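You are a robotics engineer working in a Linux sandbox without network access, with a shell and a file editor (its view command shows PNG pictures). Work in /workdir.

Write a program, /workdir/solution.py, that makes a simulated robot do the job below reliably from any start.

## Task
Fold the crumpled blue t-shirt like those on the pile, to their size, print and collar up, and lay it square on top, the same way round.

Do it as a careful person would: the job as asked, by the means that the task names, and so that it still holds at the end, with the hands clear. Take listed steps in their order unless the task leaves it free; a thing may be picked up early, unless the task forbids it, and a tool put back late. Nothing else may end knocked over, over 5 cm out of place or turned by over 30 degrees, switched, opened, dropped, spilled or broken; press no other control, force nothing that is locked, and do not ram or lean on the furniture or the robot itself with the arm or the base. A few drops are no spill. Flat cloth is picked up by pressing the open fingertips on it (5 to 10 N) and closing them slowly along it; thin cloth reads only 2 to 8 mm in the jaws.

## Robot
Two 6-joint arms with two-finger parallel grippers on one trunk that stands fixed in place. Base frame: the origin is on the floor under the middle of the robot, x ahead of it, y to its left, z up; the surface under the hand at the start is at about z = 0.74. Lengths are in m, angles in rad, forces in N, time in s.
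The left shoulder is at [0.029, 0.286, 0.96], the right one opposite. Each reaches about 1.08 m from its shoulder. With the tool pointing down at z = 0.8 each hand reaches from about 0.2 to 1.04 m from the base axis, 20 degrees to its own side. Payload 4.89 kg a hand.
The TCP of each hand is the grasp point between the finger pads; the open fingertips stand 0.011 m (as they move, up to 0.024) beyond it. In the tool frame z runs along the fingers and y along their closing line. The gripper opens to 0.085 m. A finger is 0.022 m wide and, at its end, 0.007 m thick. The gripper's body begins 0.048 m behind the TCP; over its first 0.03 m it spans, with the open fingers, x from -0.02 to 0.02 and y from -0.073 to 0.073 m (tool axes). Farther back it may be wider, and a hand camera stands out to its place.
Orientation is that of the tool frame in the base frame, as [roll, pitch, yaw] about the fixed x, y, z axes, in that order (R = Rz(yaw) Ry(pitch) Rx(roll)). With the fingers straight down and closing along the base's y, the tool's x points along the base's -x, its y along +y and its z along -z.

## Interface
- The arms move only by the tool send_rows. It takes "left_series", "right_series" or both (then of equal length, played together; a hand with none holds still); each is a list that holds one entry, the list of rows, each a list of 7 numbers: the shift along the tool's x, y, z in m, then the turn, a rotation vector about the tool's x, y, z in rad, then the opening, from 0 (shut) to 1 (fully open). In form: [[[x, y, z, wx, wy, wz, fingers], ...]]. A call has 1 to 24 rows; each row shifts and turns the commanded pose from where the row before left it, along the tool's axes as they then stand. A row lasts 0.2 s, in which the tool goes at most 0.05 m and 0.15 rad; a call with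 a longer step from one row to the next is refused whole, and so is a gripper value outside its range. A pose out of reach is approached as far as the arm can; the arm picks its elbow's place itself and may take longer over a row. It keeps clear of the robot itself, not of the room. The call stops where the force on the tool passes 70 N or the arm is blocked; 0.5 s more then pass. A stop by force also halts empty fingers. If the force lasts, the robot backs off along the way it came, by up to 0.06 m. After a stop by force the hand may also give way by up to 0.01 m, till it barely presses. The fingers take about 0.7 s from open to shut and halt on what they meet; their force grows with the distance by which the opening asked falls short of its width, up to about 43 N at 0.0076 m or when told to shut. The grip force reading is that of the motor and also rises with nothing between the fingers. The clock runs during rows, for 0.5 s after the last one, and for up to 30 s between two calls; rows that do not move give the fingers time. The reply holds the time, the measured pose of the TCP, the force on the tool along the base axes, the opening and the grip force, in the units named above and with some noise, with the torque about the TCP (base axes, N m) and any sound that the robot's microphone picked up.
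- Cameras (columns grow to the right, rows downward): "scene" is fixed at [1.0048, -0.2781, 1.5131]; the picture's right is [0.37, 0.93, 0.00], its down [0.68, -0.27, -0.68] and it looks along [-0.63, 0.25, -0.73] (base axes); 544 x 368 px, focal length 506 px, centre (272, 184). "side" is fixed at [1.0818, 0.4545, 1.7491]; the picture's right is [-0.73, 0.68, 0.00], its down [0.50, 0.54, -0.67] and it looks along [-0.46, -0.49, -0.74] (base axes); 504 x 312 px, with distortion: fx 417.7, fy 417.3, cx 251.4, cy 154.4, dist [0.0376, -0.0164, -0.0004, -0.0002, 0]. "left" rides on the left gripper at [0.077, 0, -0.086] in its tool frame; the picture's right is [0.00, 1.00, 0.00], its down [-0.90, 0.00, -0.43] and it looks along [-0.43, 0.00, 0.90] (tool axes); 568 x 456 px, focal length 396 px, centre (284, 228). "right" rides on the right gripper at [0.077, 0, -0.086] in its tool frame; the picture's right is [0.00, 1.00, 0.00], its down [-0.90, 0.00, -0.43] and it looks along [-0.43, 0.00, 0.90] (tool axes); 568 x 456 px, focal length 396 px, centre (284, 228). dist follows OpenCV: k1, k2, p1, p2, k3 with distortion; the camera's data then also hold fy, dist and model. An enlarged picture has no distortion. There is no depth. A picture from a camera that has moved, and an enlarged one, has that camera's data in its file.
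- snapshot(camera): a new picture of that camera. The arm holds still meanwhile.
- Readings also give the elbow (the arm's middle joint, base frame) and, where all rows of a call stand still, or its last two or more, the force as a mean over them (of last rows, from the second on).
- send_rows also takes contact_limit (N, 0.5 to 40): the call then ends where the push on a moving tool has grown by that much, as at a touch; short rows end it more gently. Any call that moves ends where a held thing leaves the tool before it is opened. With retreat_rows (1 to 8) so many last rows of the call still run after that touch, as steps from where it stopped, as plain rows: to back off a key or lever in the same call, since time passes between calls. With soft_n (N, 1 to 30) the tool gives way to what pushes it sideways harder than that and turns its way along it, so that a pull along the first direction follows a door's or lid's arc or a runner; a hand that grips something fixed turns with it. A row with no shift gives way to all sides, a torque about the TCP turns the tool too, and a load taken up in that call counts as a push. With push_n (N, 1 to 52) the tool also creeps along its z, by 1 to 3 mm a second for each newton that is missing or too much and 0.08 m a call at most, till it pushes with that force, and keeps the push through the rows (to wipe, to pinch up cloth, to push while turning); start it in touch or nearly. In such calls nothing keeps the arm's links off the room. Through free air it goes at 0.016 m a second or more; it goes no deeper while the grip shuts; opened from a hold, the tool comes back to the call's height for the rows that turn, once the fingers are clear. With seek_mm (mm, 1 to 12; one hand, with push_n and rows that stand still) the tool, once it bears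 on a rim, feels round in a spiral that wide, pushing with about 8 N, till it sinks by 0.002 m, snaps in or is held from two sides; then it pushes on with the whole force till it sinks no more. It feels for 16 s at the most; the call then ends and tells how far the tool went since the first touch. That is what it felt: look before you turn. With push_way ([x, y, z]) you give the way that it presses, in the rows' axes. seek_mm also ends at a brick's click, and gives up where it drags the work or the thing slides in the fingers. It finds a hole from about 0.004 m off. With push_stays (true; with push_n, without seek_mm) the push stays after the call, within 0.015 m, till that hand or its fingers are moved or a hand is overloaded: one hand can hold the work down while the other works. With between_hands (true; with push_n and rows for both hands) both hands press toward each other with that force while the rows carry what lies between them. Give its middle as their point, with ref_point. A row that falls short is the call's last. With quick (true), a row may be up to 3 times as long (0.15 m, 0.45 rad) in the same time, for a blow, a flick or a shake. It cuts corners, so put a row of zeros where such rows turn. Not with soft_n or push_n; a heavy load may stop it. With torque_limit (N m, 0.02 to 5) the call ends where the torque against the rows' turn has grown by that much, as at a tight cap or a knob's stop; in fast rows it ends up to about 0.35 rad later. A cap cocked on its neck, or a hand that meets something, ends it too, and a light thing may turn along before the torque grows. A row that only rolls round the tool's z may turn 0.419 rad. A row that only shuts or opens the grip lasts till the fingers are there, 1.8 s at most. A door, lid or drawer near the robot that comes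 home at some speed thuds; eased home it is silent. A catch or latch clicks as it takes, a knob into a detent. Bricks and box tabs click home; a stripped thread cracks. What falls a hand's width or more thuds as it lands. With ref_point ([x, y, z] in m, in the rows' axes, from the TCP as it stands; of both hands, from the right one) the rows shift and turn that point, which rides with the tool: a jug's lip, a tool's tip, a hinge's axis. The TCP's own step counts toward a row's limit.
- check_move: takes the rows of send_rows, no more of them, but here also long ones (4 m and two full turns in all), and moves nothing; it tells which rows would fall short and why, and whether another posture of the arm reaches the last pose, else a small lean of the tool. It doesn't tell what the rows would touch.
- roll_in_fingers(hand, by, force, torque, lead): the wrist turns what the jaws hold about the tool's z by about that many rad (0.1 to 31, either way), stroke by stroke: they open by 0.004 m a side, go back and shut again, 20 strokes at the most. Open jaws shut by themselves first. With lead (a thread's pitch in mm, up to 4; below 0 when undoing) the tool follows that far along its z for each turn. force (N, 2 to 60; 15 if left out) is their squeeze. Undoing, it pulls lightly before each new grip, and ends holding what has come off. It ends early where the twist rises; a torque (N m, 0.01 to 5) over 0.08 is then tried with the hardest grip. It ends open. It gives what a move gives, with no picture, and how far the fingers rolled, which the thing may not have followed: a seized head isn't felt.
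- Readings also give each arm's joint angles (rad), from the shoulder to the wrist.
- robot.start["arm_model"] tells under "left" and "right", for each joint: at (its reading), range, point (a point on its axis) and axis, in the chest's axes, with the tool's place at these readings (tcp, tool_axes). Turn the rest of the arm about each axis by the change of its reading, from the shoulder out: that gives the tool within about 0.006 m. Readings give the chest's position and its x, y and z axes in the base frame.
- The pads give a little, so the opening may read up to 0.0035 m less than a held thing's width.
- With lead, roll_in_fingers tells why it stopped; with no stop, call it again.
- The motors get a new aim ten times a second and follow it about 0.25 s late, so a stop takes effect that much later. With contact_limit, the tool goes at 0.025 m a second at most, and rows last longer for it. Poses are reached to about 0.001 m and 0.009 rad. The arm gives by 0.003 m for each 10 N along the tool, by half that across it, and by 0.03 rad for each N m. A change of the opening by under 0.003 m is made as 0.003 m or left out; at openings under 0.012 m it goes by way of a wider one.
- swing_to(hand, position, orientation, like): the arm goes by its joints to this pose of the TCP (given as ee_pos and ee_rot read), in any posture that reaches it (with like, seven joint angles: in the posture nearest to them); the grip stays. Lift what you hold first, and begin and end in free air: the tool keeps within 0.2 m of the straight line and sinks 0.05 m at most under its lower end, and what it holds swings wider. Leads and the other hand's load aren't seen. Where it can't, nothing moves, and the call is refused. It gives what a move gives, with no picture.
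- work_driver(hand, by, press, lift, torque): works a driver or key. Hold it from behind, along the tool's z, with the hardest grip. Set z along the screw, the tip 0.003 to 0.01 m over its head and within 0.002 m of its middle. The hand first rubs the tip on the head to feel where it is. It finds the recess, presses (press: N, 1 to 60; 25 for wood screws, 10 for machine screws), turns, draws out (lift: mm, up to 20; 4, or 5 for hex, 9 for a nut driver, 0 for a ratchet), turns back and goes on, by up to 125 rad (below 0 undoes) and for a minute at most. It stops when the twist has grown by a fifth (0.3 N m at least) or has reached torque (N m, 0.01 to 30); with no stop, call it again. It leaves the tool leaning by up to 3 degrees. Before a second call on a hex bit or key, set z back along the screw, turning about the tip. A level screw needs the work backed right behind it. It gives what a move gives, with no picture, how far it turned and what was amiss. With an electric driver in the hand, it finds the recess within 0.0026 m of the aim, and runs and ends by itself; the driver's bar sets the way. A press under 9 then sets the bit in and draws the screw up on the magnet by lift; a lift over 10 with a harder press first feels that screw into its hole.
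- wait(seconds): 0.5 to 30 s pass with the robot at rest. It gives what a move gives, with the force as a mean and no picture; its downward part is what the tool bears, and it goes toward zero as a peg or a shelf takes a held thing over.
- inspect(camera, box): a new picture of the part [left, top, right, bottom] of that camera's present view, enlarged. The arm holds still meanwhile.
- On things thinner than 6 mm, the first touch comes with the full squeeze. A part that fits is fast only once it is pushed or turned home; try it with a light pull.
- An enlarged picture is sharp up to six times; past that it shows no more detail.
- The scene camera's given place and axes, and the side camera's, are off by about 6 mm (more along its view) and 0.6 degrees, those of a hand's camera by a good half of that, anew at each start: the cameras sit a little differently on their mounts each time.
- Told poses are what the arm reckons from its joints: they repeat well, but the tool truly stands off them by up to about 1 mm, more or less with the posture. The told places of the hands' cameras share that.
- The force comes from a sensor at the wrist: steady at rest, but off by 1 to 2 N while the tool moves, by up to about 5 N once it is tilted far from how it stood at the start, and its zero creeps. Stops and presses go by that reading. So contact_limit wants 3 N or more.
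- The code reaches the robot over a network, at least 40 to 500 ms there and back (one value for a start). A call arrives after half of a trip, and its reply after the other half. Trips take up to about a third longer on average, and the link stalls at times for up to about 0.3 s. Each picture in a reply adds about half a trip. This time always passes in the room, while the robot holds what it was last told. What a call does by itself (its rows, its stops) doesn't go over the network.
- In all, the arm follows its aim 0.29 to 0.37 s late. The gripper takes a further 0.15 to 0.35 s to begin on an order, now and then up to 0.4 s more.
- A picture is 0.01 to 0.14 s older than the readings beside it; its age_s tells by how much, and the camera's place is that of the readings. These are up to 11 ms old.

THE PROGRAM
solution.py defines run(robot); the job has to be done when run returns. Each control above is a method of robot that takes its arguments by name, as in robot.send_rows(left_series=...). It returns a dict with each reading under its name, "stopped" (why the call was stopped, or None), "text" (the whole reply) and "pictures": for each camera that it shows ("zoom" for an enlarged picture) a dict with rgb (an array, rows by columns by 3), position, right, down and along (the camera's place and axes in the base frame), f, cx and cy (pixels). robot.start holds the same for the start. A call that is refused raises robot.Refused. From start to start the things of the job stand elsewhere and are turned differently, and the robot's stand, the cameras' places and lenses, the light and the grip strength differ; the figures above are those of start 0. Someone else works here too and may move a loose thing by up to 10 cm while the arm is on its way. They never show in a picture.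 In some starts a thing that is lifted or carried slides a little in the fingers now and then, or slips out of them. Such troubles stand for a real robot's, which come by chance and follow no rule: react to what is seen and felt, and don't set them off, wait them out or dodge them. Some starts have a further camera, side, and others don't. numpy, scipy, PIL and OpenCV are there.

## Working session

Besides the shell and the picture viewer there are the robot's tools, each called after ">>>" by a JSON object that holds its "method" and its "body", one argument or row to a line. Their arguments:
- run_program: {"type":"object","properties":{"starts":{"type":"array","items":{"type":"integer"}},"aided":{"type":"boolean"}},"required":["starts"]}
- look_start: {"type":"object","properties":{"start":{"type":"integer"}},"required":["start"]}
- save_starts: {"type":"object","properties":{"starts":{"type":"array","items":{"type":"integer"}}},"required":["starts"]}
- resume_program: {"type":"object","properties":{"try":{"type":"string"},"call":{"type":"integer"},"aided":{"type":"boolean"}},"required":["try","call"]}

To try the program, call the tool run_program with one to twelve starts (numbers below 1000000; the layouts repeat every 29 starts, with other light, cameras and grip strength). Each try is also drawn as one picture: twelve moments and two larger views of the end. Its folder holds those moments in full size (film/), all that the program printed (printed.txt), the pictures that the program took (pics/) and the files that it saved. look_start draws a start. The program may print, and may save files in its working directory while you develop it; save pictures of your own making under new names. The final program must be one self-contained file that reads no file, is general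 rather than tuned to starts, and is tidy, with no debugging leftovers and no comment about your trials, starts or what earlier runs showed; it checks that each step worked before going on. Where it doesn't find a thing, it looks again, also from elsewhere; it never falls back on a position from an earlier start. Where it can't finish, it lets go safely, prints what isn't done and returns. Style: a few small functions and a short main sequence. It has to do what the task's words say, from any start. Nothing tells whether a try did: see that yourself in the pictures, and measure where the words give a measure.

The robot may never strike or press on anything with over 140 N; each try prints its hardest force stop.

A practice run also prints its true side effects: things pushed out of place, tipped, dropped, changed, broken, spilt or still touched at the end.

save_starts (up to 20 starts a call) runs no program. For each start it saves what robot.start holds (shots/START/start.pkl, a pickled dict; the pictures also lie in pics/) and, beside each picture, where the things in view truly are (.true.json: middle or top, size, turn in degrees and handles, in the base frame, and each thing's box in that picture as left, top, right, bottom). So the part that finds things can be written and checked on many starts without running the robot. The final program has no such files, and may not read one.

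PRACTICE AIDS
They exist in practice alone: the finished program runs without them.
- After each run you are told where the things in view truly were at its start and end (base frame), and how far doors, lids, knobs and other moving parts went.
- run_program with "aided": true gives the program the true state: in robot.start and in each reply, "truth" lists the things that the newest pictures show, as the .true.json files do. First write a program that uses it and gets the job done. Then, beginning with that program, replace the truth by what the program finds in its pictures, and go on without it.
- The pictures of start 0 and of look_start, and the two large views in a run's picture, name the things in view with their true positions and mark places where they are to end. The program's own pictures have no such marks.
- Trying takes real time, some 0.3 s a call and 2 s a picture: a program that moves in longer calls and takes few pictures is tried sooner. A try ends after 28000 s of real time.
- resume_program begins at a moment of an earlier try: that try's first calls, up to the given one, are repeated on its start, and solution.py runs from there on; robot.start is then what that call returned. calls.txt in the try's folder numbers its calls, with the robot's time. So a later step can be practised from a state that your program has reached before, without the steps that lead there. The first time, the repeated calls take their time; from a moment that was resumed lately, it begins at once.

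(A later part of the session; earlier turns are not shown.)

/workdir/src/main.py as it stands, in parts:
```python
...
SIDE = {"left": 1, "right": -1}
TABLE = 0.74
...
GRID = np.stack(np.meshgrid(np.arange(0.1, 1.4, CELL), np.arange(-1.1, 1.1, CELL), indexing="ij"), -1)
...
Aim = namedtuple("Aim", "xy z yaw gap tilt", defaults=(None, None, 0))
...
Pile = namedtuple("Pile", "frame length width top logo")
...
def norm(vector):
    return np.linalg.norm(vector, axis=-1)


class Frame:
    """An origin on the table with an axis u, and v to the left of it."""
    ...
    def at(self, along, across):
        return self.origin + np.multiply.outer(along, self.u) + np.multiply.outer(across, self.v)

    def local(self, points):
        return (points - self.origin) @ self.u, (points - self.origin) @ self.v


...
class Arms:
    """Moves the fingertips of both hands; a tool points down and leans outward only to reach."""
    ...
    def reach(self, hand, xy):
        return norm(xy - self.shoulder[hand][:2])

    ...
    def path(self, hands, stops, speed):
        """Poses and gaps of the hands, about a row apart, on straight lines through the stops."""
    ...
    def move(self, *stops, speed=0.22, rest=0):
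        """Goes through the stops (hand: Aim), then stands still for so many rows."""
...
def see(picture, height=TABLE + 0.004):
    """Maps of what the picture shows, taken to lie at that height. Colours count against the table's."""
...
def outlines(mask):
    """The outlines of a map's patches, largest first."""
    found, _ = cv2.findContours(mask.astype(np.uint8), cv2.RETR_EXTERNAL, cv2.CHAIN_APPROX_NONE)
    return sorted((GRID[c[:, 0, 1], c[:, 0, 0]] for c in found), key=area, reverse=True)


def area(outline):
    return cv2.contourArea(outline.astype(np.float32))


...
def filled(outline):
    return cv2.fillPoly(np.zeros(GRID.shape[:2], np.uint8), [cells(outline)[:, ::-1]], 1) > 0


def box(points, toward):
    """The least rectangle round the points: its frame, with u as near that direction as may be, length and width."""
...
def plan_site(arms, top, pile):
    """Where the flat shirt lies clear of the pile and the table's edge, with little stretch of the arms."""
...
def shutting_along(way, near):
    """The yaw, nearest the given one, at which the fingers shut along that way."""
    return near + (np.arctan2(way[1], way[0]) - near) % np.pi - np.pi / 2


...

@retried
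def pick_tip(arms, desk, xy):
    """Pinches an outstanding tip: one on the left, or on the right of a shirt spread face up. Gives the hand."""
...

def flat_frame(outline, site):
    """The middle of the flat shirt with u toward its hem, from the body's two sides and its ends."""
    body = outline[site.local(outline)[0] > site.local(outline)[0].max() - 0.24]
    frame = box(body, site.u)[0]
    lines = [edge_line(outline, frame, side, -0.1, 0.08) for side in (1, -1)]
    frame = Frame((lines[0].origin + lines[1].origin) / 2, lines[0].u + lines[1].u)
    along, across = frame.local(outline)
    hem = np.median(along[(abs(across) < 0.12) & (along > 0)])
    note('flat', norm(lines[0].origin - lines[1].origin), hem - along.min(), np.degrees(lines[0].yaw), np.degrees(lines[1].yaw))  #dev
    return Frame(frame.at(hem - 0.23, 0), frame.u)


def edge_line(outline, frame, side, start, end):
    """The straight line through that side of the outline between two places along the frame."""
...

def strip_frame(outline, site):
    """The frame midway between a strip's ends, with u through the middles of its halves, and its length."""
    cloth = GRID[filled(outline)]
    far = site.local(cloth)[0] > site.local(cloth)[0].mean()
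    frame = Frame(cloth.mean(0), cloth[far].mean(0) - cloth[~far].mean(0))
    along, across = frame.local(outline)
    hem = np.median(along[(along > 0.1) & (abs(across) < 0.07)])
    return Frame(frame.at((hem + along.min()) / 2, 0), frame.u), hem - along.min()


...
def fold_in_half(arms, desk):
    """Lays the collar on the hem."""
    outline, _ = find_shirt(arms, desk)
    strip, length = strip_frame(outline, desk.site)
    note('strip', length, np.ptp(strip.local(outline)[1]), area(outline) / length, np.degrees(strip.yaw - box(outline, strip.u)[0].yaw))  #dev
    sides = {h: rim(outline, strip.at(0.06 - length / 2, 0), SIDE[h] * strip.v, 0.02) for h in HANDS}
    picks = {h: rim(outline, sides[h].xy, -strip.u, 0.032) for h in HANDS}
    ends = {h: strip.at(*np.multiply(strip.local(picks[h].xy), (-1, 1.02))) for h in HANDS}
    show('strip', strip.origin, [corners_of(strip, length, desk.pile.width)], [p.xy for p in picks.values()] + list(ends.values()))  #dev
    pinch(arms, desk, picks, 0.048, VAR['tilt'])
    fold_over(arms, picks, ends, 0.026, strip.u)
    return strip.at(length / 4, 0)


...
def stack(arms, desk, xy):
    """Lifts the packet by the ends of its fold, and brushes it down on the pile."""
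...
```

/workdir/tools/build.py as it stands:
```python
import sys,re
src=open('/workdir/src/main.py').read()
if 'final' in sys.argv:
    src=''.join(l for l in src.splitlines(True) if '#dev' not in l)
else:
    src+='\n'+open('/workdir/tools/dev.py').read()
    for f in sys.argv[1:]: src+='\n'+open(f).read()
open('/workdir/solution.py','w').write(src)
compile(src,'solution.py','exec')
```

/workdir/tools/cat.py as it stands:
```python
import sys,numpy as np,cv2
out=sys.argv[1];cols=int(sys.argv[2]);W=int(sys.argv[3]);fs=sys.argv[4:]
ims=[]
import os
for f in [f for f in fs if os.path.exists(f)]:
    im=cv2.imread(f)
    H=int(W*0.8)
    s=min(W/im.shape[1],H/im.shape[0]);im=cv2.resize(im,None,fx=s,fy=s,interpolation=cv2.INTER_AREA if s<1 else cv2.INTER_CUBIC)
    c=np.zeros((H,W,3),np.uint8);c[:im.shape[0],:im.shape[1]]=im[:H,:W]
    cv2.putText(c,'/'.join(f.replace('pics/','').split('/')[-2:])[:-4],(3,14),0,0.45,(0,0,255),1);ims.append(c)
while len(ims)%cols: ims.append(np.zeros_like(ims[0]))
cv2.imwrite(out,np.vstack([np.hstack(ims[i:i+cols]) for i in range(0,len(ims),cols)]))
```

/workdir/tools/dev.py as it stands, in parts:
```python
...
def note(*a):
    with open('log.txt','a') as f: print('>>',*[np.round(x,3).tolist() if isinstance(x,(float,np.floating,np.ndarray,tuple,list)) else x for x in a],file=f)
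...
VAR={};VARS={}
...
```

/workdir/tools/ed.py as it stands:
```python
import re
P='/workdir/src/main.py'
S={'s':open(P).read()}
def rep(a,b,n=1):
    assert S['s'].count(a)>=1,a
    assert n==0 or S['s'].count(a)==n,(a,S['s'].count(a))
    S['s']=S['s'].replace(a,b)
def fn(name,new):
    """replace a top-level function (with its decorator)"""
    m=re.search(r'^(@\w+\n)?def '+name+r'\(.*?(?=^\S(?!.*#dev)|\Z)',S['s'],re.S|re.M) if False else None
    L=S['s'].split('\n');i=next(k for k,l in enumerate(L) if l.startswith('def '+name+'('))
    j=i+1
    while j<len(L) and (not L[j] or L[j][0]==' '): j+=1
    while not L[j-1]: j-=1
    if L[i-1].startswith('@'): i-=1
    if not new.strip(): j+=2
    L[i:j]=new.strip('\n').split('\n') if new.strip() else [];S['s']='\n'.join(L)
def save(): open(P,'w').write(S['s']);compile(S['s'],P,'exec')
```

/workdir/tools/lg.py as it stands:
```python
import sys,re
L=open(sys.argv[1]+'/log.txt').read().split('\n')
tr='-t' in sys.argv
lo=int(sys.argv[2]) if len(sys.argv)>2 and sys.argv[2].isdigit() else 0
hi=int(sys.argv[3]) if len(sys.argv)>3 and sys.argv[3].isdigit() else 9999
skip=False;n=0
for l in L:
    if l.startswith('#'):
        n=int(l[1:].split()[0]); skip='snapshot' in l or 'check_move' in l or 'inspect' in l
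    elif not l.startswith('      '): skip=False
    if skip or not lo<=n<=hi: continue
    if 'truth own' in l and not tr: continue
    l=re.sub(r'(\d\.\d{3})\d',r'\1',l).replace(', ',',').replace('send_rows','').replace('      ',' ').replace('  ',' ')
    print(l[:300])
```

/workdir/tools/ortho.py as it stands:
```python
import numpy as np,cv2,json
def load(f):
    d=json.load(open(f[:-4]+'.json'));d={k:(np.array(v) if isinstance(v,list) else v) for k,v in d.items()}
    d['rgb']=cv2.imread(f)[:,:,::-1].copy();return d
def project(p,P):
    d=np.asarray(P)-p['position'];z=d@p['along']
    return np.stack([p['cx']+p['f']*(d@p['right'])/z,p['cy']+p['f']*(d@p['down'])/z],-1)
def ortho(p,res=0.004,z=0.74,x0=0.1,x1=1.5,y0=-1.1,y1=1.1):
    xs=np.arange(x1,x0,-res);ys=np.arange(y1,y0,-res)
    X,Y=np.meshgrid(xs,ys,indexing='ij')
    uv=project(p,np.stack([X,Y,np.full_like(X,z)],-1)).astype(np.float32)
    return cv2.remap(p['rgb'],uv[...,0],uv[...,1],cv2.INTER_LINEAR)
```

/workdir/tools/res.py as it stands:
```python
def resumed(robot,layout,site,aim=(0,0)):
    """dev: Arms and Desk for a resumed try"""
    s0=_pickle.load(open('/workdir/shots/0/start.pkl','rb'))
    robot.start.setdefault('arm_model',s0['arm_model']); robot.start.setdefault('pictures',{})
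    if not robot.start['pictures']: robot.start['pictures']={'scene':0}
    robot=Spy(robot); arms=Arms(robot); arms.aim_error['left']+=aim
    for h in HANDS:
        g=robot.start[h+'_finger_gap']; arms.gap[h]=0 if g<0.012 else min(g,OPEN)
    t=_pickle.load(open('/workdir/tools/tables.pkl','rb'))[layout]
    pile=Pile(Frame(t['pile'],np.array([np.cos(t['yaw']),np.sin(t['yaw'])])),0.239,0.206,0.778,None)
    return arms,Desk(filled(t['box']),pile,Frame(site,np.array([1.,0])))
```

View /workdir/view/a.png

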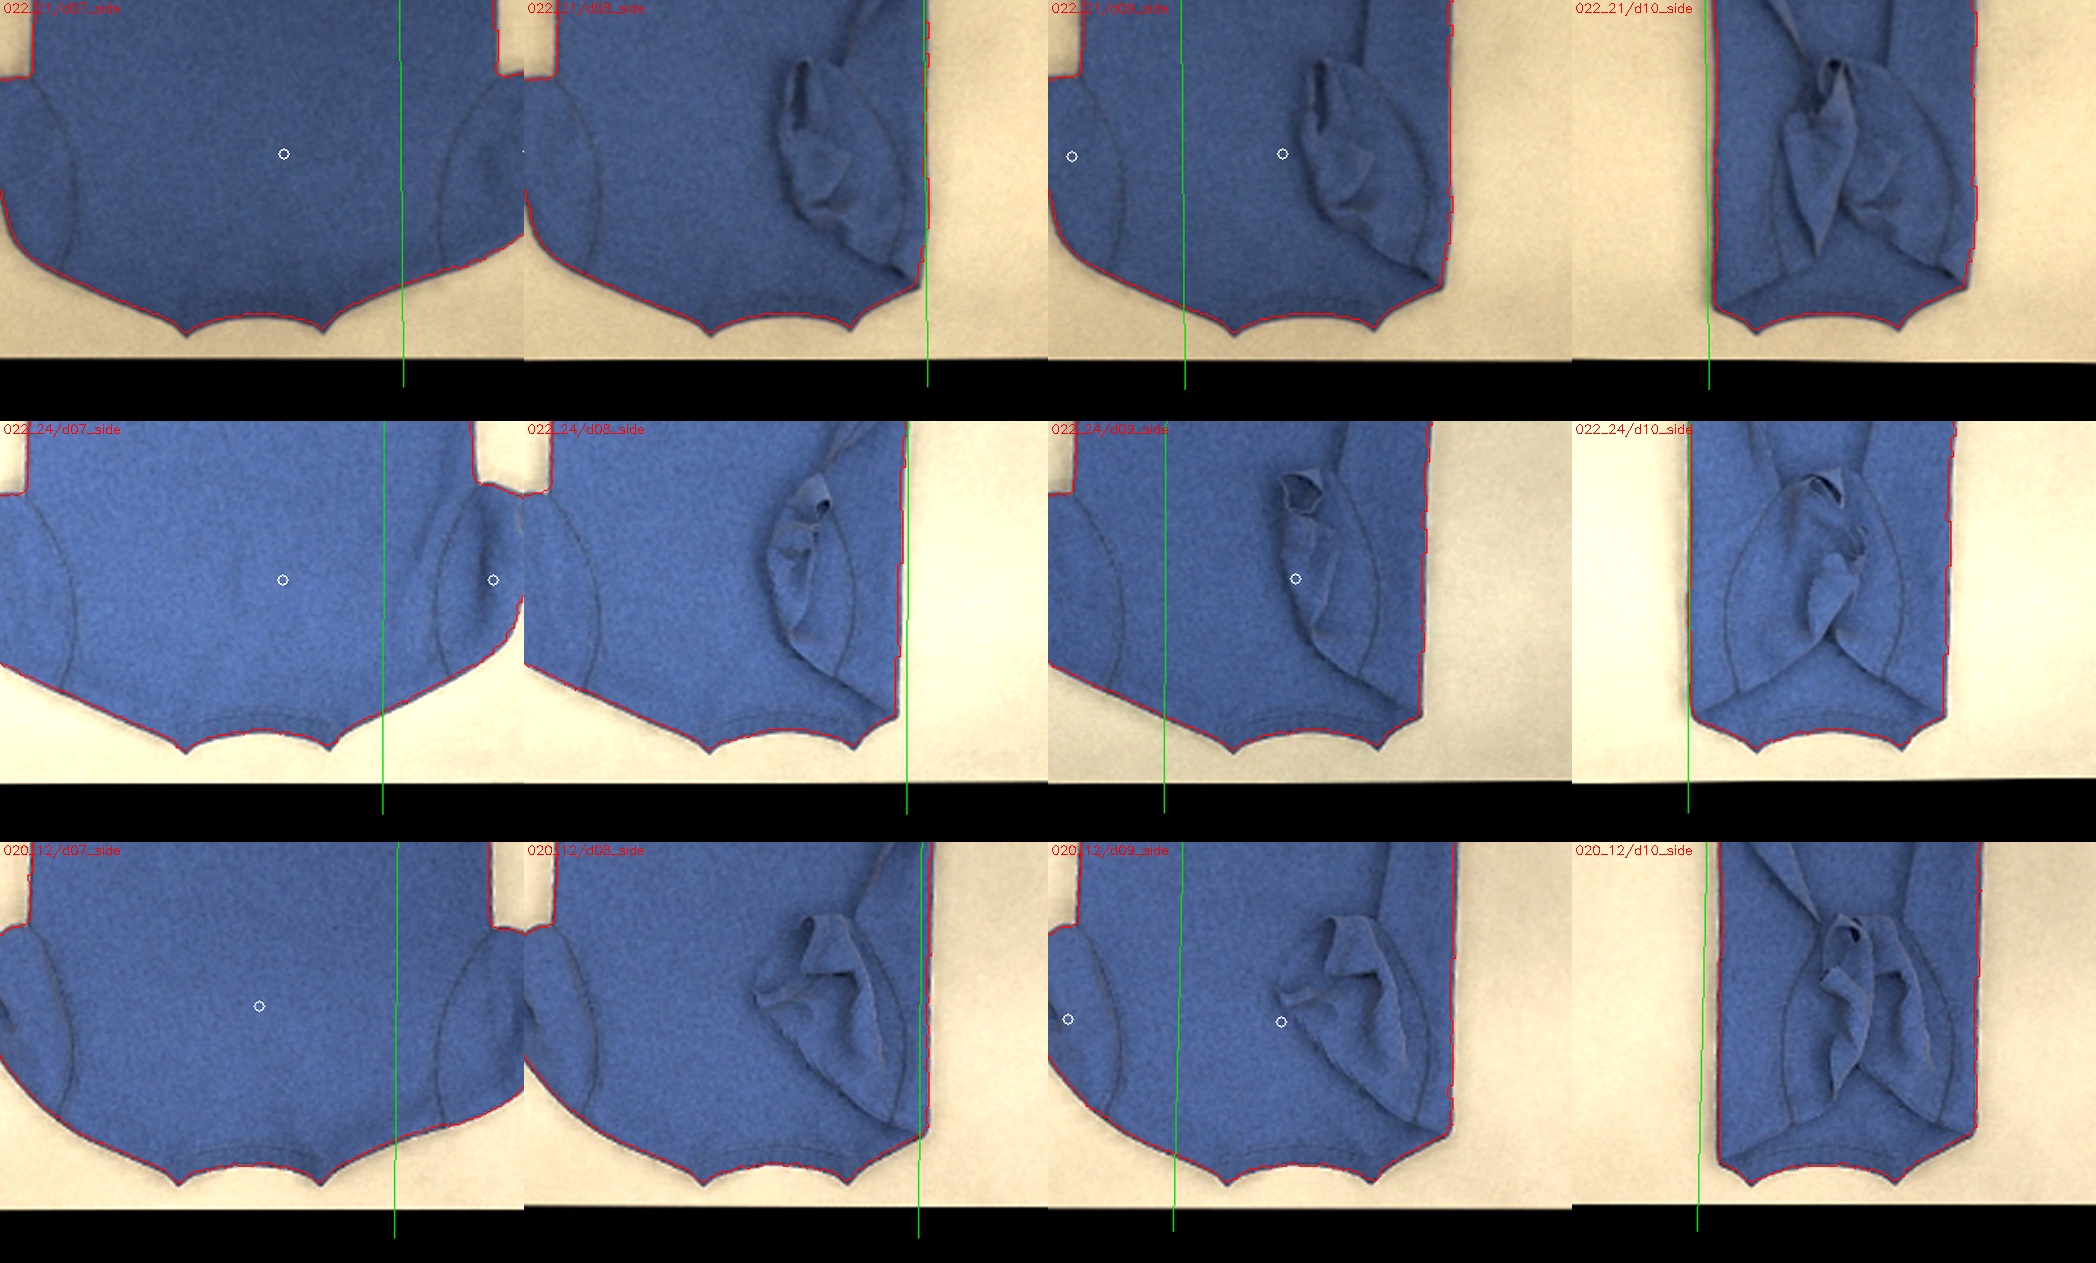

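```bash
cd /workdir && python - <<'E'
import sys;sys.path.insert(0,'tools')
from ed import *
fn('flat_frame','''
def body_frame(outline, frame, start, end):
    """The middle of the shirt with u along its two straight sides, and its length and width."""
    lines = [edge_line(outline, frame, side, start, end) for side in (1, -1)]
    frame = Frame((lines[0].origin + lines[1].origin) / 2, lines[0].u + lines[1].u)
    along, across = frame.local(outline)
    hem = np.median(along[(abs(across) < 0.07) & (along > along.mean())])
    width = np.subtract(*(frame.local(line.at((start + end) / 2, 0))[1] for line in lines))
    note('body', width, hem - along.min(), np.degrees(lines[0].yaw), np.degrees(lines[1].yaw))  #dev
    return Frame(frame.at((hem + along.min()) / 2, 0), frame.u), hem - along.min(), width


def flat_frame(outline, site):
    """The middle of the flat shirt with u toward its hem."""
    along = site.local(outline)[0]
    frame, length, _ = body_frame(outline, box(outline[along > along.max() - 0.24], site.u)[0], -0.1, 0.08)
    return Frame(frame.at(length / 2 - 0.23, 0), frame.u)
''')
fn('strip_frame','')
rep('''    strip, length = strip_frame(outline, desk.site)
    note('strip', length, np.ptp(strip.local(outline)[1]), area(outline) / length, np.degrees(strip.yaw - box(outline, strip.u)[0].yaw))  #dev
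''','''    strip, length, width = body_frame(outline, box(outline, desk.site.u)[0], -0.18, 0.08)
    note('strip', length, width, np.ptp(strip.local(outline)[1]), area(outline) / length, np.degrees(strip.yaw))  #dev
''')
rep('''@retried
def fold_in(''','''def brush(arms, crease, hand):
    """Strokes the sleeve's end, which may lie doubled back, flat toward the middle."""
    start, end = crease.at(-0.125, -SIDE[hand] * np.array([0.018, 0.16]))
    yaw = shutting_along(crease.v, crease.yaw)
    arms.move({hand: Aim(start, TABLE + 0.06, yaw, 0.014)}, {hand: Aim(start, TABLE + VAR['bz'], yaw)},
              {hand: Aim((start + end) / 2, TABLE + VAR['bz'] + 0.004, yaw)}, {hand: Aim(end, TABLE + 0.03, yaw)}, speed=0.12)


@retried
def fold_in(''')
save()
E
cat > src/r1.py <<'E'
VAR.update(snap=1,half='hem',tilt=0.22,dz=1,bz=0.013)
def run(robot):
    arms,desk=resumed(robot,21,(0.59,0.1),(-0.002,0.001))
    brush(arms,Frame((0.59,0.2),np.array([1.,0])),'left')
    stack(arms, desk, fold_in_half(arms, desk))
E
python tools/build.py tools/res.py src/r1.py
```

```text
(no output)
```

>>> {"method": "resume_program", "body": {
  "try": "022_start21",
  "call": 87,
  "aided": true
}}

```text
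start 21: the program ran to its end; ended at 220 s after 29 calls; force stops 0; side effects: none; picture: runs/025_start21/film.png
truly, at the start (base frame, m): blue t-shirt middle [0.462, -0.048, 0.766], its own corners (two of the hem, then the upper outer ends) [[0.406, -0.069, 0.746], [0.435, -0.023, 0.742], [0.471, -0.082, 0.741], [0.467, 0.098, 0.747]], the middle of its top edge [0.504, -0.011, 0.742], 21% lying open; folded blue t-shirt middle [0.443, -0.344, 0.771], turned -89.0 degrees; folded blue t-shirt middle [0.441, -0.352, 0.75], turned -92.0 degrees
truly, at the end (base frame, m): blue t-shirt middle [0.429, -0.346, 0.794], its own corners (two of the hem, then the upper outer ends) [[0.568, -0.305, 0.793], [0.545, -0.417, 0.791], [0.462, -0.374, 0.786], [0.375, -0.338, 0.803]], the middle of its top edge [0.542, -0.324, 0.792], 28% lying open; folded blue t-shirt middle [0.443, -0.344, 0.771], turned -89.0 degrees; folded blue t-shirt middle [0.441, -0.352, 0.75], turned -92.0 degrees
```

```bash
cd /workdir; python tools/lg.py runs/025_start21 0 99 -t | cut -c1-200 | grep -E ">>|truth|#[123] " | uniq; python tools/cat.py view/a.png 3 620 runs/025_start21/d0[134]* runs/025_start21/pics/*scene.png runs/025_start21/pics/*side.png
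```

```text
 truth own [[0.811,0.142,0.772],[0.808,0.038,0.753],[0.463,0.063,0.763],[0.486,0.141,0.756]] neck [0.346,0.105,0.742] open 0.52 top 0.789 {}
>> layout 21 {'snap': 1,'half': 'hem','tilt': 0.22,'dz': 1,'bz': 0.013}
#1 t=161.3 real=6/6 [24]  L [0.466,0.136,0.780] F[-0.7,0.3,0.8] gap 0.013 0.3
 truth own [[0.811,0.147,0.767],[0.808,0.038,0.753],[0.462,0.062,0.763],[0.485,0.129,0.762]] neck [0.346,0.106,0.742] open 0.49 top 0.79 {}
#2 t=163.1 real=11/18 [5]  L [0.465,0.040,0.794] F[-0.4,0.4,0.3] gap 0.013 0.1
 truth own [[0.806,0.147,0.763],[0.808,0.039,0.753],[0.466,0.038,0.754],[0.482,0.028,0.777]] neck [0.346,0.088,0.742] open 0.51 top 0.778 {}
#3 t=166.4 real=8/26 [13]  L [0.435,0.102,1.293] F[-0.3,-0.2,0.0] gap 0.085 0.0 | R [0.450,-0.300,1.073] F[-0.4,-0.5,-0.6] gap 0.028 0.1
 truth own [[0.806,0.147,0.763],[0.808,0.039,0.753],[0.466,0.038,0.755],[0.475,0.024,0.783]] neck [0.346,0.088,0.742] open 0.51 top 0.783 {}
>> body 0.188 0.485 7.808 2.584
>> strip 0.485 0.188 0.215 0.186 5.196
 truth own [[0.806,0.147,0.763],[0.808,0.039,0.753],[0.466,0.038,0.755],[0.476,0.024,0.783]] neck [0.346,0.088,0.742] open 0.51 top 0.783 {}
 truth own [[0.807,0.147,0.763],[0.808,0.039,0.753],[0.469,0.039,0.755],[0.476,0.023,0.782]] neck [0.373,0.093,0.75] open 0.48 top 0.783 {}
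>> gaps [1.6,3.6]
 truth own [[0.805,0.145,0.763],[0.808,0.037,0.754],[0.722,0.079,0.745],[0.619,0.085,0.764]] neck [0.775,0.128,0.772] open 0.27 top 0.793 {}
 truth own [[0.803,0.144,0.763],[0.808,0.038,0.753],[0.721,0.079,0.745],[0.616,0.086,0.763]] neck [0.77,0.126,0.772] open 0.27 top 0.792 {}
 truth own [[0.804,0.143,0.76],[0.808,0.04,0.752],[0.721,0.079,0.745],[0.616,0.086,0.763]] neck [0.79,0.129,0.757] open 0.27 top 0.792 {}
 truth own [[0.804,0.143,0.76],[0.809,0.04,0.753],[0.721,0.079,0.745],[0.616,0.086,0.763]] neck [0.79,0.129,0.757] open 0.27 top 0.792 {}
>> pile [0.438,-0.344] -0.0 0.238 0.205 0.774 [-0.035,0.007]
 truth own [[0.804,0.143,0.76],[0.809,0.04,0.753],[0.721,0.079,0.745],[0.616,0.086,0.763]] neck [0.79,0.129,0.757] open 0.27 top 0.792 {}
>> packet 0.234 0.208 0.919
>> spine [-0.083,-0.069] 4.399
 truth own [[0.804,0.143,0.76],[0.808,0.04,0.753],[0.721,0.079,0.745],[0.616,0.087,0.763]] neck [0.789,0.13,0.757] open 0.27 top 0.781 {}
 truth own [[0.815,0.136,0.76],[0.814,0.033,0.753],[0.729,0.076,0.745],[0.631,0.088,0.762]] neck [0.799,0.124,0.757] open 0.25 top 0.782 {}
>> gaps [7.2,6.8]
 truth own [[0.623,-0.22,0.803],[0.618,-0.326,0.826],[0.609,-0.284,0.905],[0.63,-0.249,1.003]] neck [0.649,-0.237,0.838] open 0.08 top 1.054 {}
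 truth own [[0.601,-0.312,0.806],[0.592,-0.412,0.826],[0.58,-0.371,0.905],[0.597,-0.336,1.004]] neck [0.618,-0.323,0.839] open 0.08 top 1.054 {}
 truth own [[0.568,-0.305,0.794],[0.545,-0.417,0.791],[0.462,-0.374,0.786],[0.377,-0.338,0.804]] neck [0.542,-0.323,0.794] open 0.26 top 0.834 {}
 truth own [[0.568,-0.305,0.793],[0.545,-0.417,0.791],[0.462,-0.374,0.786],[0.377,-0.338,0.804]] neck [0.542,-0.324,0.792] open 0.27 top 0.827 {}
 truth own [[0.568,-0.305,0.793],[0.545,-0.417,0.791],[0.462,-0.374,0.786],[0.375,-0.338,0.803]] neck [0.542,-0.324,0.792] open 0.28 top 0.817 {}
```

View /workdir/view/a.png

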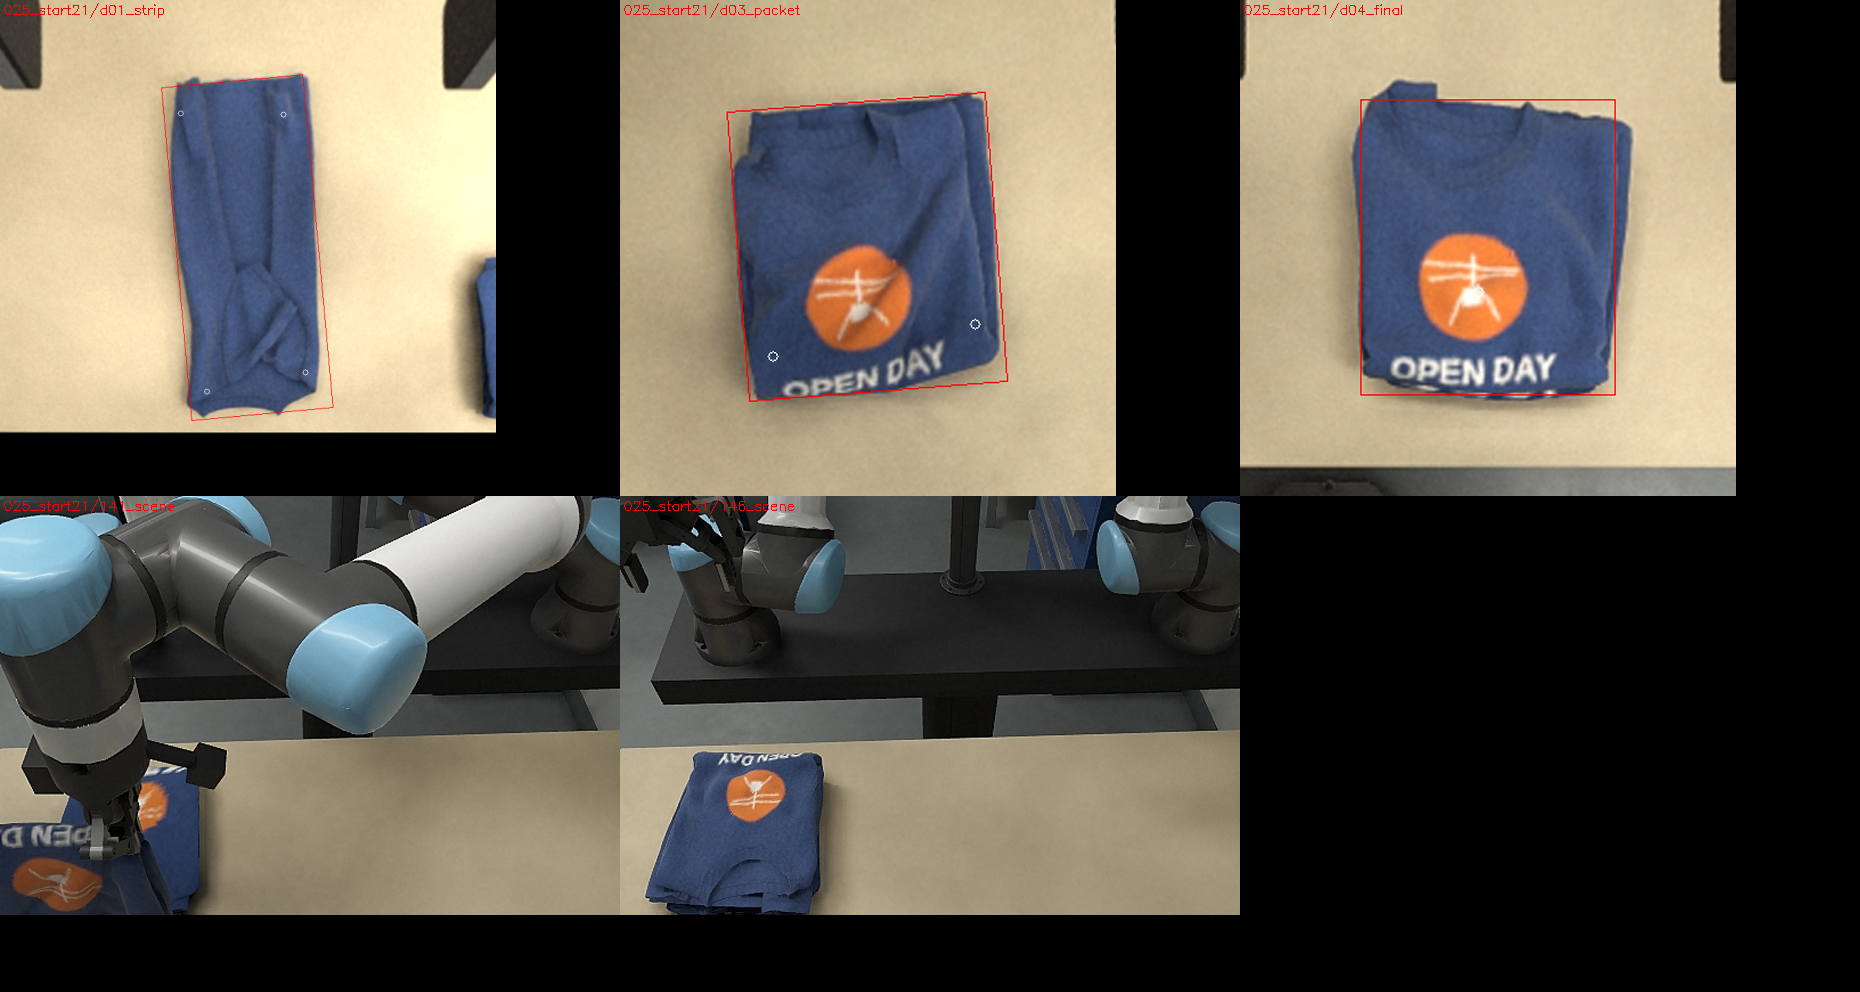

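```bash
cd /workdir; ls runs | tail -3; sed -n '/^def body_frame/,/^def run/p' src/main.py
```

```text
023_start21
024_start21
025_start21
def body_frame(outline, frame, start, end):
    """The middle of the shirt with u along its two straight sides, and its length and width."""
    lines = [edge_line(outline, frame, side, start, end) for side in (1, -1)]
    frame = Frame((lines[0].origin + lines[1].origin) / 2, lines[0].u + lines[1].u)
    along, across = frame.local(outline)
    hem = np.median(along[(abs(across) < 0.07) & (along > along.mean())])
    width = np.subtract(*(frame.local(line.at((start + end) / 2, 0))[1] for line in lines))
    note('body', width, hem - along.min(), np.degrees(lines[0].yaw), np.degrees(lines[1].yaw))  #dev
    return Frame(frame.at((hem + along.min()) / 2, 0), frame.u), hem - along.min(), width


def flat_frame(outline, site):
    """The middle of the flat shirt with u toward its hem."""
    along = site.local(outline)[0]
    frame, length, _ = body_frame(outline, box(outline[along > along.max() - 0.24], site.u)[0], -0.1, 0.08)
    return Frame(frame.at(length / 2 - 0.23, 0), frame.u)


def edge_line(outline, frame, side, start, end):
    """The straight line through that side of the outline between two places along the frame."""
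    along, across = frame.local(outline)
    edge = (along > start) & (along < end) & (side * across > 0)
    require(edge.sum() > 20, "the shirt has no straight side")
    slope, offset = np.polyfit(along[edge], across[edge], 1)
    return Frame(frame.at(0, offset), frame.u + slope * frame.v)


def misfit(outline, frame):
    """Areas: of the body that the outline lacks, and of the outline beyond a flat shirt's."""
    cloth, shirt = filled(outline), filled(frame.at(*SHIRT.T))
    body = morph(shirt, cv2.MORPH_ERODE, 0.012) & (abs(frame.local(GRID)[1]) < 0.155)
    return (body & ~cloth).sum() * CELL ** 2, (cloth & ~morph(shirt, cv2.MORPH_DILATE, 0.03)).sum() * CELL ** 2


def spread(arms, desk, xy):
    """Lays the shirt flat and face down, with its collar toward the robot; gives its outline and frame."""
    lay_by_ends(arms, desk, pick_tip(arms, desk, xy))
    lay_by_cuffs(arms, desk)
    for _ in range(3):
        lay_by_hem(arms, desk)
        outline, face_up = find_shirt(arms, desk)
        frame = flat_frame(outline, desk.site)
        lacking, beyond = misfit(outline, frame)
        note('misfit', lacking * 1e4, beyond * 1e4, face_up)  #dev
        show('flat', desk.site.origin, [outline, frame.at(*SHIRT.T)])  #dev
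        require(not face_up, "the shirt lies face up")
        if lacking < 0.001 and beyond < 0.001:
            return outline, frame
    raise Setback("the shirt does not lie flat")


# ---------------------------------------------------------------- folding

def brush(arms, crease, hand):
    """Strokes the sleeve's end, which may lie doubled back, flat toward the middle."""
    start, end = crease.at(-0.125, -SIDE[hand] * np.array([0.018, 0.16]))
    yaw = shutting_along(crease.v, crease.yaw)
    arms.move({hand: Aim(start, TABLE + 0.06, yaw, 0.014)}, {hand: Aim(start, TABLE + VAR['bz'], yaw)},
              {hand: Aim((start + end) / 2, TABLE + VAR['bz'] + 0.004, yaw)}, {hand: Aim(end, TABLE + 0.03, yaw)}, speed=0.12)


@retried
def fold_in(arms, desk, hand, find, crease, flat, height):
    outline, _ = find_shirt(arms, desk)
    pick = find(outline, crease, hand)
    along, across = crease.local(find(flat, crease, hand).xy)
    if find is hem_corner:
        across = crease.local(pick.xy)[1]
        note('hem out', SIDE[hand] * across + BITE)  #dev
    end = crease.at(along, SIDE[hand] * 0.008 - across)
    show('side', desk.site.origin, [outline, crease.at(np.array([-0.3, 0.3]), np.zeros(2))], [pick.xy, end])  #dev
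    if SIDE[hand] * across > 0:
        pinch(arms, desk, {hand: pick})
        fold_over(arms, {hand: pick}, {hand: end}, height, -SIDE[hand] * crease.v)


def fold_side(arms, desk, outline, crease, hand):
    """Turns that hand's side of the shirt in over the crease: the sleeve, then the hem's corner if it lags."""
    for find, height in ((sleeve_end, 0.022), (hem_corner, 0.014)):
        fold_in(arms, desk, hand, find, crease, outline, height)


def fold_sides(arms, desk):
    calibrate(arms, desk)
    outline, _ = find_shirt(arms, desk)
    frame = flat_frame(outline, desk.site)
    note('flat at', frame.at(0.23, 0.172), frame.at(0.23, -0.172))  #dev
    for hand in ("right", "left"):
        fold_side(arms, desk, outline, Frame(frame.at(0, SIDE[hand] * desk.pile.width / 2), frame.u), hand)


@retried
def fold_in_half(arms, desk):
    """Lays the collar on the hem."""
    outline, _ = find_shirt(arms, desk)
    strip, length, width = body_frame(outline, box(outline, desk.site.u)[0], -0.18, 0.08)
    note('strip', length, width, np.ptp(strip.local(outline)[1]), area(outline) / length, np.degrees(strip.yaw))  #dev
    sides = {h: rim(outline, strip.at(0.06 - length / 2, 0), SIDE[h] * strip.v, 0.02) for h in HANDS}
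    picks = {h: rim(outline, sides[h].xy, -strip.u, 0.032) for h in HANDS}
    ends = {h: strip.at(*np.multiply(strip.local(picks[h].xy), (-1, 1.02))) for h in HANDS}
    show('strip', strip.origin, [corners_of(strip, length, desk.pile.width)], [p.xy for p in picks.values()] + list(ends.values()))  #dev
    pinch(arms, desk, picks, 0.048, VAR['tilt'])
    fold_over(arms, picks, ends, 0.026, strip.u)
    return strip.at(length / 4, 0)


@retried
def stack(arms, desk, xy):
    """Lifts the packet by the ends of its fold, and brushes it down on the pile."""
    pile = measure_pile(arms, desk.pile)
    hand = nearer(arms, pile.frame.origin)
    view = see(picture_of(arms, hand, xy, 1.12), TABLE + 0.012)
    patches = outlines(view.cloth & desk.top & ~covered(pile, 0.012))
    require(patches, "the folded shirt is not in view")
    packet, length, width = box(patches[0], desk.site.u)
    note('packet', length, width, area(patches[0]) / length / width)  #dev
    span = width - 0.044
    picks = {h: rim(patches[0], packet.at(0, SIDE[h] * span / 2), -packet.u, 0.032) for h in HANDS}
    note('spine', [packet.local(p.xy)[0] for p in picks.values()], np.degrees(packet.yaw))  #dev
    show('packet', packet.origin, [corners_of(packet, length, width)], [p.xy for p in picks.values()], half=0.2)  #dev
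    pinch(arms, desk, picks, 0.05, VAR['tilt'])
    arms.move(abreast(packet, -0.07, span, TABLE + 0.12, True),
              abreast(packet, 0.05, span, pile.top + length + 0.02, True),
              abreast(pile.frame, 0.15, span, pile.top + length + 0.02, True), speed=0.16, rest=2)
    cams(arms)  #dev
    arms.move(*(abreast(pile.frame, along, span, pile.top + height, True) for along, height in
                ((0.12, length - 0.03), (0.04, length - 0.08), (-0.06, 0.07), (0.034 - length / 2, 0.028))), speed=0.12)
    arms.grip(HANDS, 0.034)
    view = see(picture_of(arms, hand, pile.frame.origin, 1.12, pile.frame.yaw), pile.top + 0.015)
    show('final', pile.frame.origin, [corners_of(*pile[:3])], [pile.logo], half=0.2)  #dev
    cams(arms)  #dev


def let_go(arms):
    """Puts down whatever the hands hold."""
    holding = [h for h in HANDS if arms.holds(h)]
    if holding:
        arms.move({h: arms.place(h)._replace(z=min(arms.place(h).z, TABLE + 0.12)) for h in holding})
    arms.grip(HANDS, 0.04)


def run(robot):
```

```bash
cd /workdir && cat > tools/t6.py <<'E'
import sys,glob,pickle,re;sys.path.insert(0,'tools')
from ortho import load
exec(open('src/main.py').read());exec(open('tools/dev.py').read())
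note=lambda *a:None; show=lambda *a,**k:None
D=np.degrees
def ends(o,F):
    a,c=F.local(o)
    tips=[o[np.argmin(a+1*(s*c<0.02))] for s in(1,-1)]
    d=tips[0]-tips[1];m=(a>a.max()-0.03)&(abs(c)<0.07);p=np.polyfit(c[m],a[m],1)
    return D(np.arctan2(-d[0],d[1])),D(F.yaw-p[0]),F.local(np.mean(tips,0))[1],norm(d)
for d in sorted(glob.glob('runs/020*'))+['runs/022_start21','runs/022_start24']:
    flat=strip=None
    for f in sorted(glob.glob(d+'/pics/*left.png'))[3:]:
        P=load(f)
        if P['position'][2]<1.3: continue
        v=see(P);os=[o for o in outlines(v.cloth&(GRID[...,1]>-0.19))[:1]]
        if not os: continue
        o=os[0];F,l,w=box(o,np.array([1,0]))
        if flat is None and 0.47<np.ptp(o[:,0])<0.52 and area(o)>0.15: flat=o
        if strip is None and l>0.46 and w<0.228: strip=o
    S=Frame((0.6,0.1),np.array([1.,0]));F=flat_frame(flat,S);B,l,w=body_frame(strip,box(strip,S.u)[0],-0.18,0.08)
    print(d[5:],'flat %.1f'%D(F.yaw),np.round(ends(flat,F)[:2],1),'| sides %.1f box %.1f'%(D(B.yaw),D(box(strip,S.u)[0].yaw)),'tips,hem',np.round(ends(strip,B)[:2],1),'neck off',np.round(ends(strip,B)[2:],3),'w %.3f l %.3f'%(w,l))
E
python tools/t6.py
```

```text
020_start0 flat 1.1 [-1.1  0.5] | sides 0.0 box 0.5 tips,hem [1.1 2.7] neck off [0.005 0.106] w 0.207 l 0.480
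020_start12 flat -0.5 [-0.  -0.9] | sides -0.3 box -0.0 tips,hem [1.  0.7] neck off [0.021 0.112] w 0.200 l 0.491
020_start16 flat 0.6 [3. 2.] | sides 1.9 box 0.0 tips,hem [2.2 0.9] neck off [0.    0.104] w 0.209 l 0.486
020_start2 flat -1.2 [-1.1 -2. ] | sides -0.9 box -0.5 tips,hem [-1.   0.9] neck off [0.015 0.11 ] w 0.201 l 0.478
020_start21 flat 2.8 [2.1 2.2] | sides 5.1 box 2.4 tips,hem [ 3.1 -3. ] neck off [0.015 0.112] w 0.208 l 0.483
020_start24 flat 0.0 [-0.  -1.2] | sides -1.2 box -0.4 tips,hem [1.1 2.3] neck off [0.016 0.102] w 0.195 l 0.485
022_start21 flat 0.4 [1.1 1.7] | sides 0.0 box 0.0 tips,hem [2.1 2. ] neck off [0.014 0.108] w 0.199 l 0.488
022_start24 flat -0.4 [1. 2.] | sides -1.5 box -2.6 tips,hem [1.  7.2] neck off [-0.01   0.112] w 0.199 l 0.485
```

```bash
cd /workdir && cat > tools/t7.py <<'E'
import sys,glob,pickle,time;sys.path.insert(0,'tools')
exec(open('src/main.py').read());exec(open('tools/dev.py').read())
note=lambda *a:None; show=lambda *a,**k:None
T=pickle.load(open('tools/tables.pkl','rb'))
class R: start=pickle.load(open('shots/0/start.pkl','rb'))
arms=Arms(R)
def wr(r,z):
    l=np.linspace(0,1.4,281)
    w=np.hypot(np.sqrt(r*r-.127**2)-.267*np.sin(l)-.1*np.cos(l),z-.96+.267*np.cos(l)-.1*np.sin(l));i=np.argmin(np.maximum(w,0.8));return '%.2f(%.2f,%.3f)'%(r,l[i],w[i])
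for s in range(29):
    t=T[s];F=Frame(t['pile'],np.array([np.cos(t['yaw']),np.sin(t['yaw'])]));pile=Pile(F,0.235,0.21,0.78,None)
    try: S=plan_site(arms,filled(t['box']),pile);st='%s %.0f'%(S.origin.round(2),np.degrees(S.yaw))
    except Setback: st='none'
    print(s,np.round(t['pile'],2),'%.0f'%np.degrees(t['yaw']),'site',st,'L start',wr(arms.reach('left',F.at(0.15,0.082)),1.04),'touch',wr(arms.reach('left',F.at(0.12,0.082)),1.0),'end',wr(arms.reach('left',F.at(-0.088,0.082)),0.81),'R end %.2f'%arms.reach('right',F.at(-0.088,-0.082)))
E
python tools/t7.py; cat tools/kin.py | head -50; python - <<'E'
import pickle,numpy as np
T=pickle.load(open('/workdir/tools/tables.pkl','rb'));print(T[22]);print(T[27]);print(T[19]);print(T[6])
E
```

```text
0 [ 0.61 -0.32] -3 site [0.67 0.09] 0 L start 0.97(0.46,0.800) touch 0.94(0.33,0.799) end 0.80(0.00,0.700) R end 0.45
1 [ 0.81 -0.24] -14 site [0.76 0.15] 1 L start 1.11(1.28,0.817) touch 1.08(0.98,0.800) end 0.89(0.00,0.786) R end 0.66
2 [ 0.54 -0.31] 3 site [0.56 0.13] -0 L start 0.89(0.20,0.799) touch 0.87(0.08,0.800) end 0.76(0.00,0.656) R end 0.39
3 [ 0.68 -0.18] 26 site [0.61 0.25] -0 L start 0.85(0.07,0.799) touch 0.83(0.00,0.787) end 0.75(0.00,0.653) R end 0.59
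4 [ 0.68 -0.42] -16 site [0.68 0.01] -0 L start 1.12(1.28,0.833) touch 1.10(1.25,0.805) end 0.92(0.09,0.799) R end 0.51
5 [ 0.73 -0.3 ] -30 site [0.72 0.11] 0 L start 1.11(1.28,0.824) touch 1.08(1.05,0.800) end 0.88(0.00,0.780) R end 0.56
6 [ 0.84 -0.38] -24 site [0.77 0.  ] 0 L start 1.23(1.28,0.945) touch 1.21(1.25,0.914) end 1.01(0.42,0.799) R end 0.67
7 [ 0.7  -0.35] 29 site [0.67 0.05] -0 L start 0.96(0.42,0.800) touch 0.95(0.34,0.799) end 0.90(0.01,0.799) R end 0.60
8 [ 0.73 -0.34] -24 site [0.76 0.08] -0 L start 1.12(1.28,0.834) touch 1.09(1.25,0.803) end 0.90(0.00,0.799) R end 0.56
9 [ 0.72 -0.48] 28 site [0.72 0.  ] -0 L start 1.07(1.01,0.800) touch 1.07(0.89,0.799) end 1.03(0.54,0.800) R end 0.65
10 [ 0.68 -0.28] 30 site [0.62 0.16] -0 L start 0.89(0.21,0.800) touch 0.88(0.12,0.799) end 0.83(0.00,0.734) R end 0.58
11 [ 0.66 -0.34] -11 site [0.67 0.09] 0 L start 1.05(0.82,0.800) touch 1.02(0.64,0.800) end 0.85(0.00,0.754) R end 0.50
12 [ 0.54 -0.31] 12 site [0.6  0.13] -0 L start 0.87(0.12,0.799) touch 0.85(0.01,0.800) end 0.77(0.00,0.665) R end 0.42
13 [ 0.55 -0.42] -17 site [0.6  0.06] 1 L start 1.04(0.78,0.800) touch 1.02(0.60,0.799) end 0.85(0.00,0.753) R end 0.38
14 [ 0.67 -0.11] 19 site [0.67 0.27] -0 L start 0.83(0.00,0.800) touch 0.81(0.00,0.765) end 0.69(0.00,0.595) R end 0.59
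15 [ 0.56 -0.24] -27 site [0.57 0.16] -0 L start 0.94(0.35,0.800) touch 0.91(0.20,0.800) end 0.71(0.00,0.612) R end 0.41
16 [ 0.53 -0.34] -2 site [0.56 0.11] -0 L start 0.92(0.31,0.799) touch 0.90(0.18,0.800) end 0.78(0.00,0.677) R end 0.38
17 [ 0.44 -0.48] 27 site [0.56 0.  ] -0 L start 0.90(0.22,0.800) touch 0.90(0.16,0.800) end 0.91(0.03,0.800) R end 0.38
18 [ 0.61 -0.28] -6 site [0.67 0.14] -0 L start 0.95(0.40,0.799) touch 0.93(0.27,0.799) end 0.77(0.00,0.670) R end 0.46
19 [ 0.59 -0.63] -11 site [0.61 0.  ] -0 L start 1.21(1.28,0.922) touch 1.19(1.25,0.898) end 1.05(0.69,0.800) R end 0.50
20 [ 0.66 -0.28] -1 site [0.67 0.14] -0 L start 0.97(0.47,0.799) touch 0.95(0.33,0.800) end 0.80(0.00,0.696) R end 0.51
21 [ 0.44 -0.34] 1 site [0.56 0.1 ] -0 L start 0.86(0.10,0.800) touch 0.85(0.00,0.797) end 0.74(0.00,0.644) R end 0.30
22 [ 0.62 -0.1 ] -33 site [0.87 0.2 ] 45 L start 0.90(0.24,0.799) touch 0.87(0.09,0.799) end 0.67(0.00,0.566) R end 0.53
23 [ 0.74 -0.42] 11 site [0.72 0.  ] -0 L start 1.09(1.28,0.801) touch 1.07(0.94,0.799) end 0.97(0.25,0.799) R end 0.62
24 [ 0.6  -0.32] -2 site [0.6  0.13] 0 L start 0.96(0.43,0.799) touch 0.94(0.30,0.799) end 0.80(0.00,0.698) R end 0.45
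25 [ 0.43 -0.39] 10 site [0.56 0.06] -0 L start 0.86(0.11,0.799) touch 0.85(0.01,0.799) end 0.79(0.00,0.691) R end 0.30
26 [ 0.73 -0.42] -17 site [0.76 0.02] -0 L start 1.16(1.28,0.873) touch 1.14(1.25,0.844) end 0.96(0.21,0.799) R end 0.56
27 [ 0.68 -0.6 ] 20 site [0.65 0.  ] -0 L start 1.16(1.28,0.871) touch 1.15(1.25,0.859) end 1.10(1.07,0.821) R end 0.64
28 [ 0.62 -0.21] 11 site [0.57 0.19] 0 L start 0.86(0.10,0.800) touch 0.84(0.00,0.795) end 0.73(0.00,0.626) R end 0.50
import numpy as np,pickle
from scipy.spatial.transform import Rotation as Rot
from scipy.optimize import least_squares
D=pickle.load(open('/workdir/shots/0/start.pkl','rb'))
M=D['arm_model'];CH=np.array([0,0,0.96])
def fk(h,q,pts=False):
    m=M[h];R=np.eye(3);t=np.zeros(3);P=[]
    for i in range(7):
        a=np.array(m['axis'][i]);p=np.array(m['point'][i])
        P.append(R@p+t+CH)
        if not a.any(): continue
        Ri=Rot.from_rotvec(a*(q[i]-m['at'][i])).as_matrix()
        t=t+R@(p-Ri@p);R=R@Ri
    out=R@np.array(m['tcp'])+t+CH,R@np.array(m['tool_axes']).T
    return (*out,np.array(P)) if pts else out
def ik(h,p,R,q0=None):
    m=M[h];q0=np.array(m['at'] if q0 is None else q0);idx=[0,1,3,4,5,6];rg=np.array(m['range'])[idx]
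    def full(x): q=q0.copy();q[idx]=x;return q
    def f(x):
        pp,RR=fk(h,full(x));return np.r_[pp-p,0.3*Rot.from_matrix(RR.T@R).as_rotvec()]
    r=least_squares(f,np.clip(q0[idx],rg[:,0]+1e-3,rg[:,1]-1e-3),bounds=(rg[:,0],rg[:,1]),max_nfev=60)
    return full(r.x),np.linalg.norm(r.fun)
if __name__=='__main__':
    import sys;sys.path.insert(0,'/workdir/tools')
    from lib0 import down
    for z,tilt in [(0.75,0),(0.75,-0.5),(1.1,0),(1.3,0),(1.4,0),(1.4,-0.6),(1.55,-1.0),(1.55,-1.57)]:
        out=[]
        for x in np.arange(0.3,1.25,0.05):
            q,e=ik('left',np.array([x,0.42,z]),down(0,tilt).as_matrix())
            if e<1e-3: out.append(round(x,2))
        print(z,tilt,out[0] if out else None,out[-1] if out else None)
{'box': array([[ 0.12799984, -0.13199991],
       [ 0.7159999 , -0.71999997],
       [ 1.74      ,  0.30399996],
       [ 1.152     ,  0.892     ]], dtype=float32), 'pile': [0.616, -0.104], 'yaw': np.float64(-0.5759586531581288), 'heap': [0.843, 0.167]}
{'box': array([[ 0.352     , -0.996     ],
       [ 1.064     , -0.996     ],
       [ 1.064     ,  0.40399998],
       [ 0.352     ,  0.40399998]], dtype=float32), 'pile': [0.685, -0.603], 'yaw': np.float64(0.3490658503988659), 'heap': [0.561, -0.326]}
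{'box': array([[ 0.31199998,  0.45599973],
       [ 0.31199998, -0.952     ],
       [ 1.0199997 , -0.952     ],
       [ 1.0199997 ,  0.45599973]], dtype=float32), 'pile': [0.587, -0.627], 'yaw': np.float64(-0.19198621771937624), 'heap': [0.569, -0.249]}
{'box': array([[ 0.50399995,  0.6599997 ],
       [ 0.50399995, -0.752     ],
       [ 1.2079997 , -0.752     ],
       [ 1.2079997 ,  0.6599997 ]], dtype=float32), 'pile': [0.839, -0.382], 'yaw': np.float64(-0.4188790204786391), 'heap': [0.716, -0.032]}
```

>>> {"method": "look_start", "body": {
  "start": 22
}}

```text
t: 0.0
left_ee_pos: [0.5147, 0.3594, 1.0274]
left_ee_rot: [-3.142, 0.002, -3.14]
left_contact_force: [0.0, 0.0, 0.0]
left_ft_torque: [0.0, 0.0, 0.0]
left_finger_gap: 0.0853
left_grip_force: 0.1
left_joint angles: [-0.164, -0.086, 0.0, 1.951, 1.868, 1.571, -0.162]
left_elbow: [0.0251, 0.4071, 1.383]
right_ee_pos: [0.5503, -0.1047, 1.0735]
right_ee_rot: [-3.142, 0.0, -3.142]
right_contact_force: [0.0, 0.0, 0.0]
right_ft_torque: [0.0, 0.0, 0.0]
right_finger_gap: 0.0853
right_grip_force: 0.0
right_joint angles: [0.339, 0.19, 0.0, 1.539, 1.73, 1.569, 0.339]
right_elbow: [0.1341, -0.3871, 1.3768]
chest position: [0.0001, 0.0001, 0.96]
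chest axes: [[1.0, 0.0002, 0.0], [-0.0002, 1.0, 0.0], [0.0, 0.0, 1.0]]
pictures: runs/026_start22/pics/000_scene.png, runs/026_start22/pics/000_right.png, runs/026_start22/pics/000_left.png, runs/026_start22/pics/000_side.png
```

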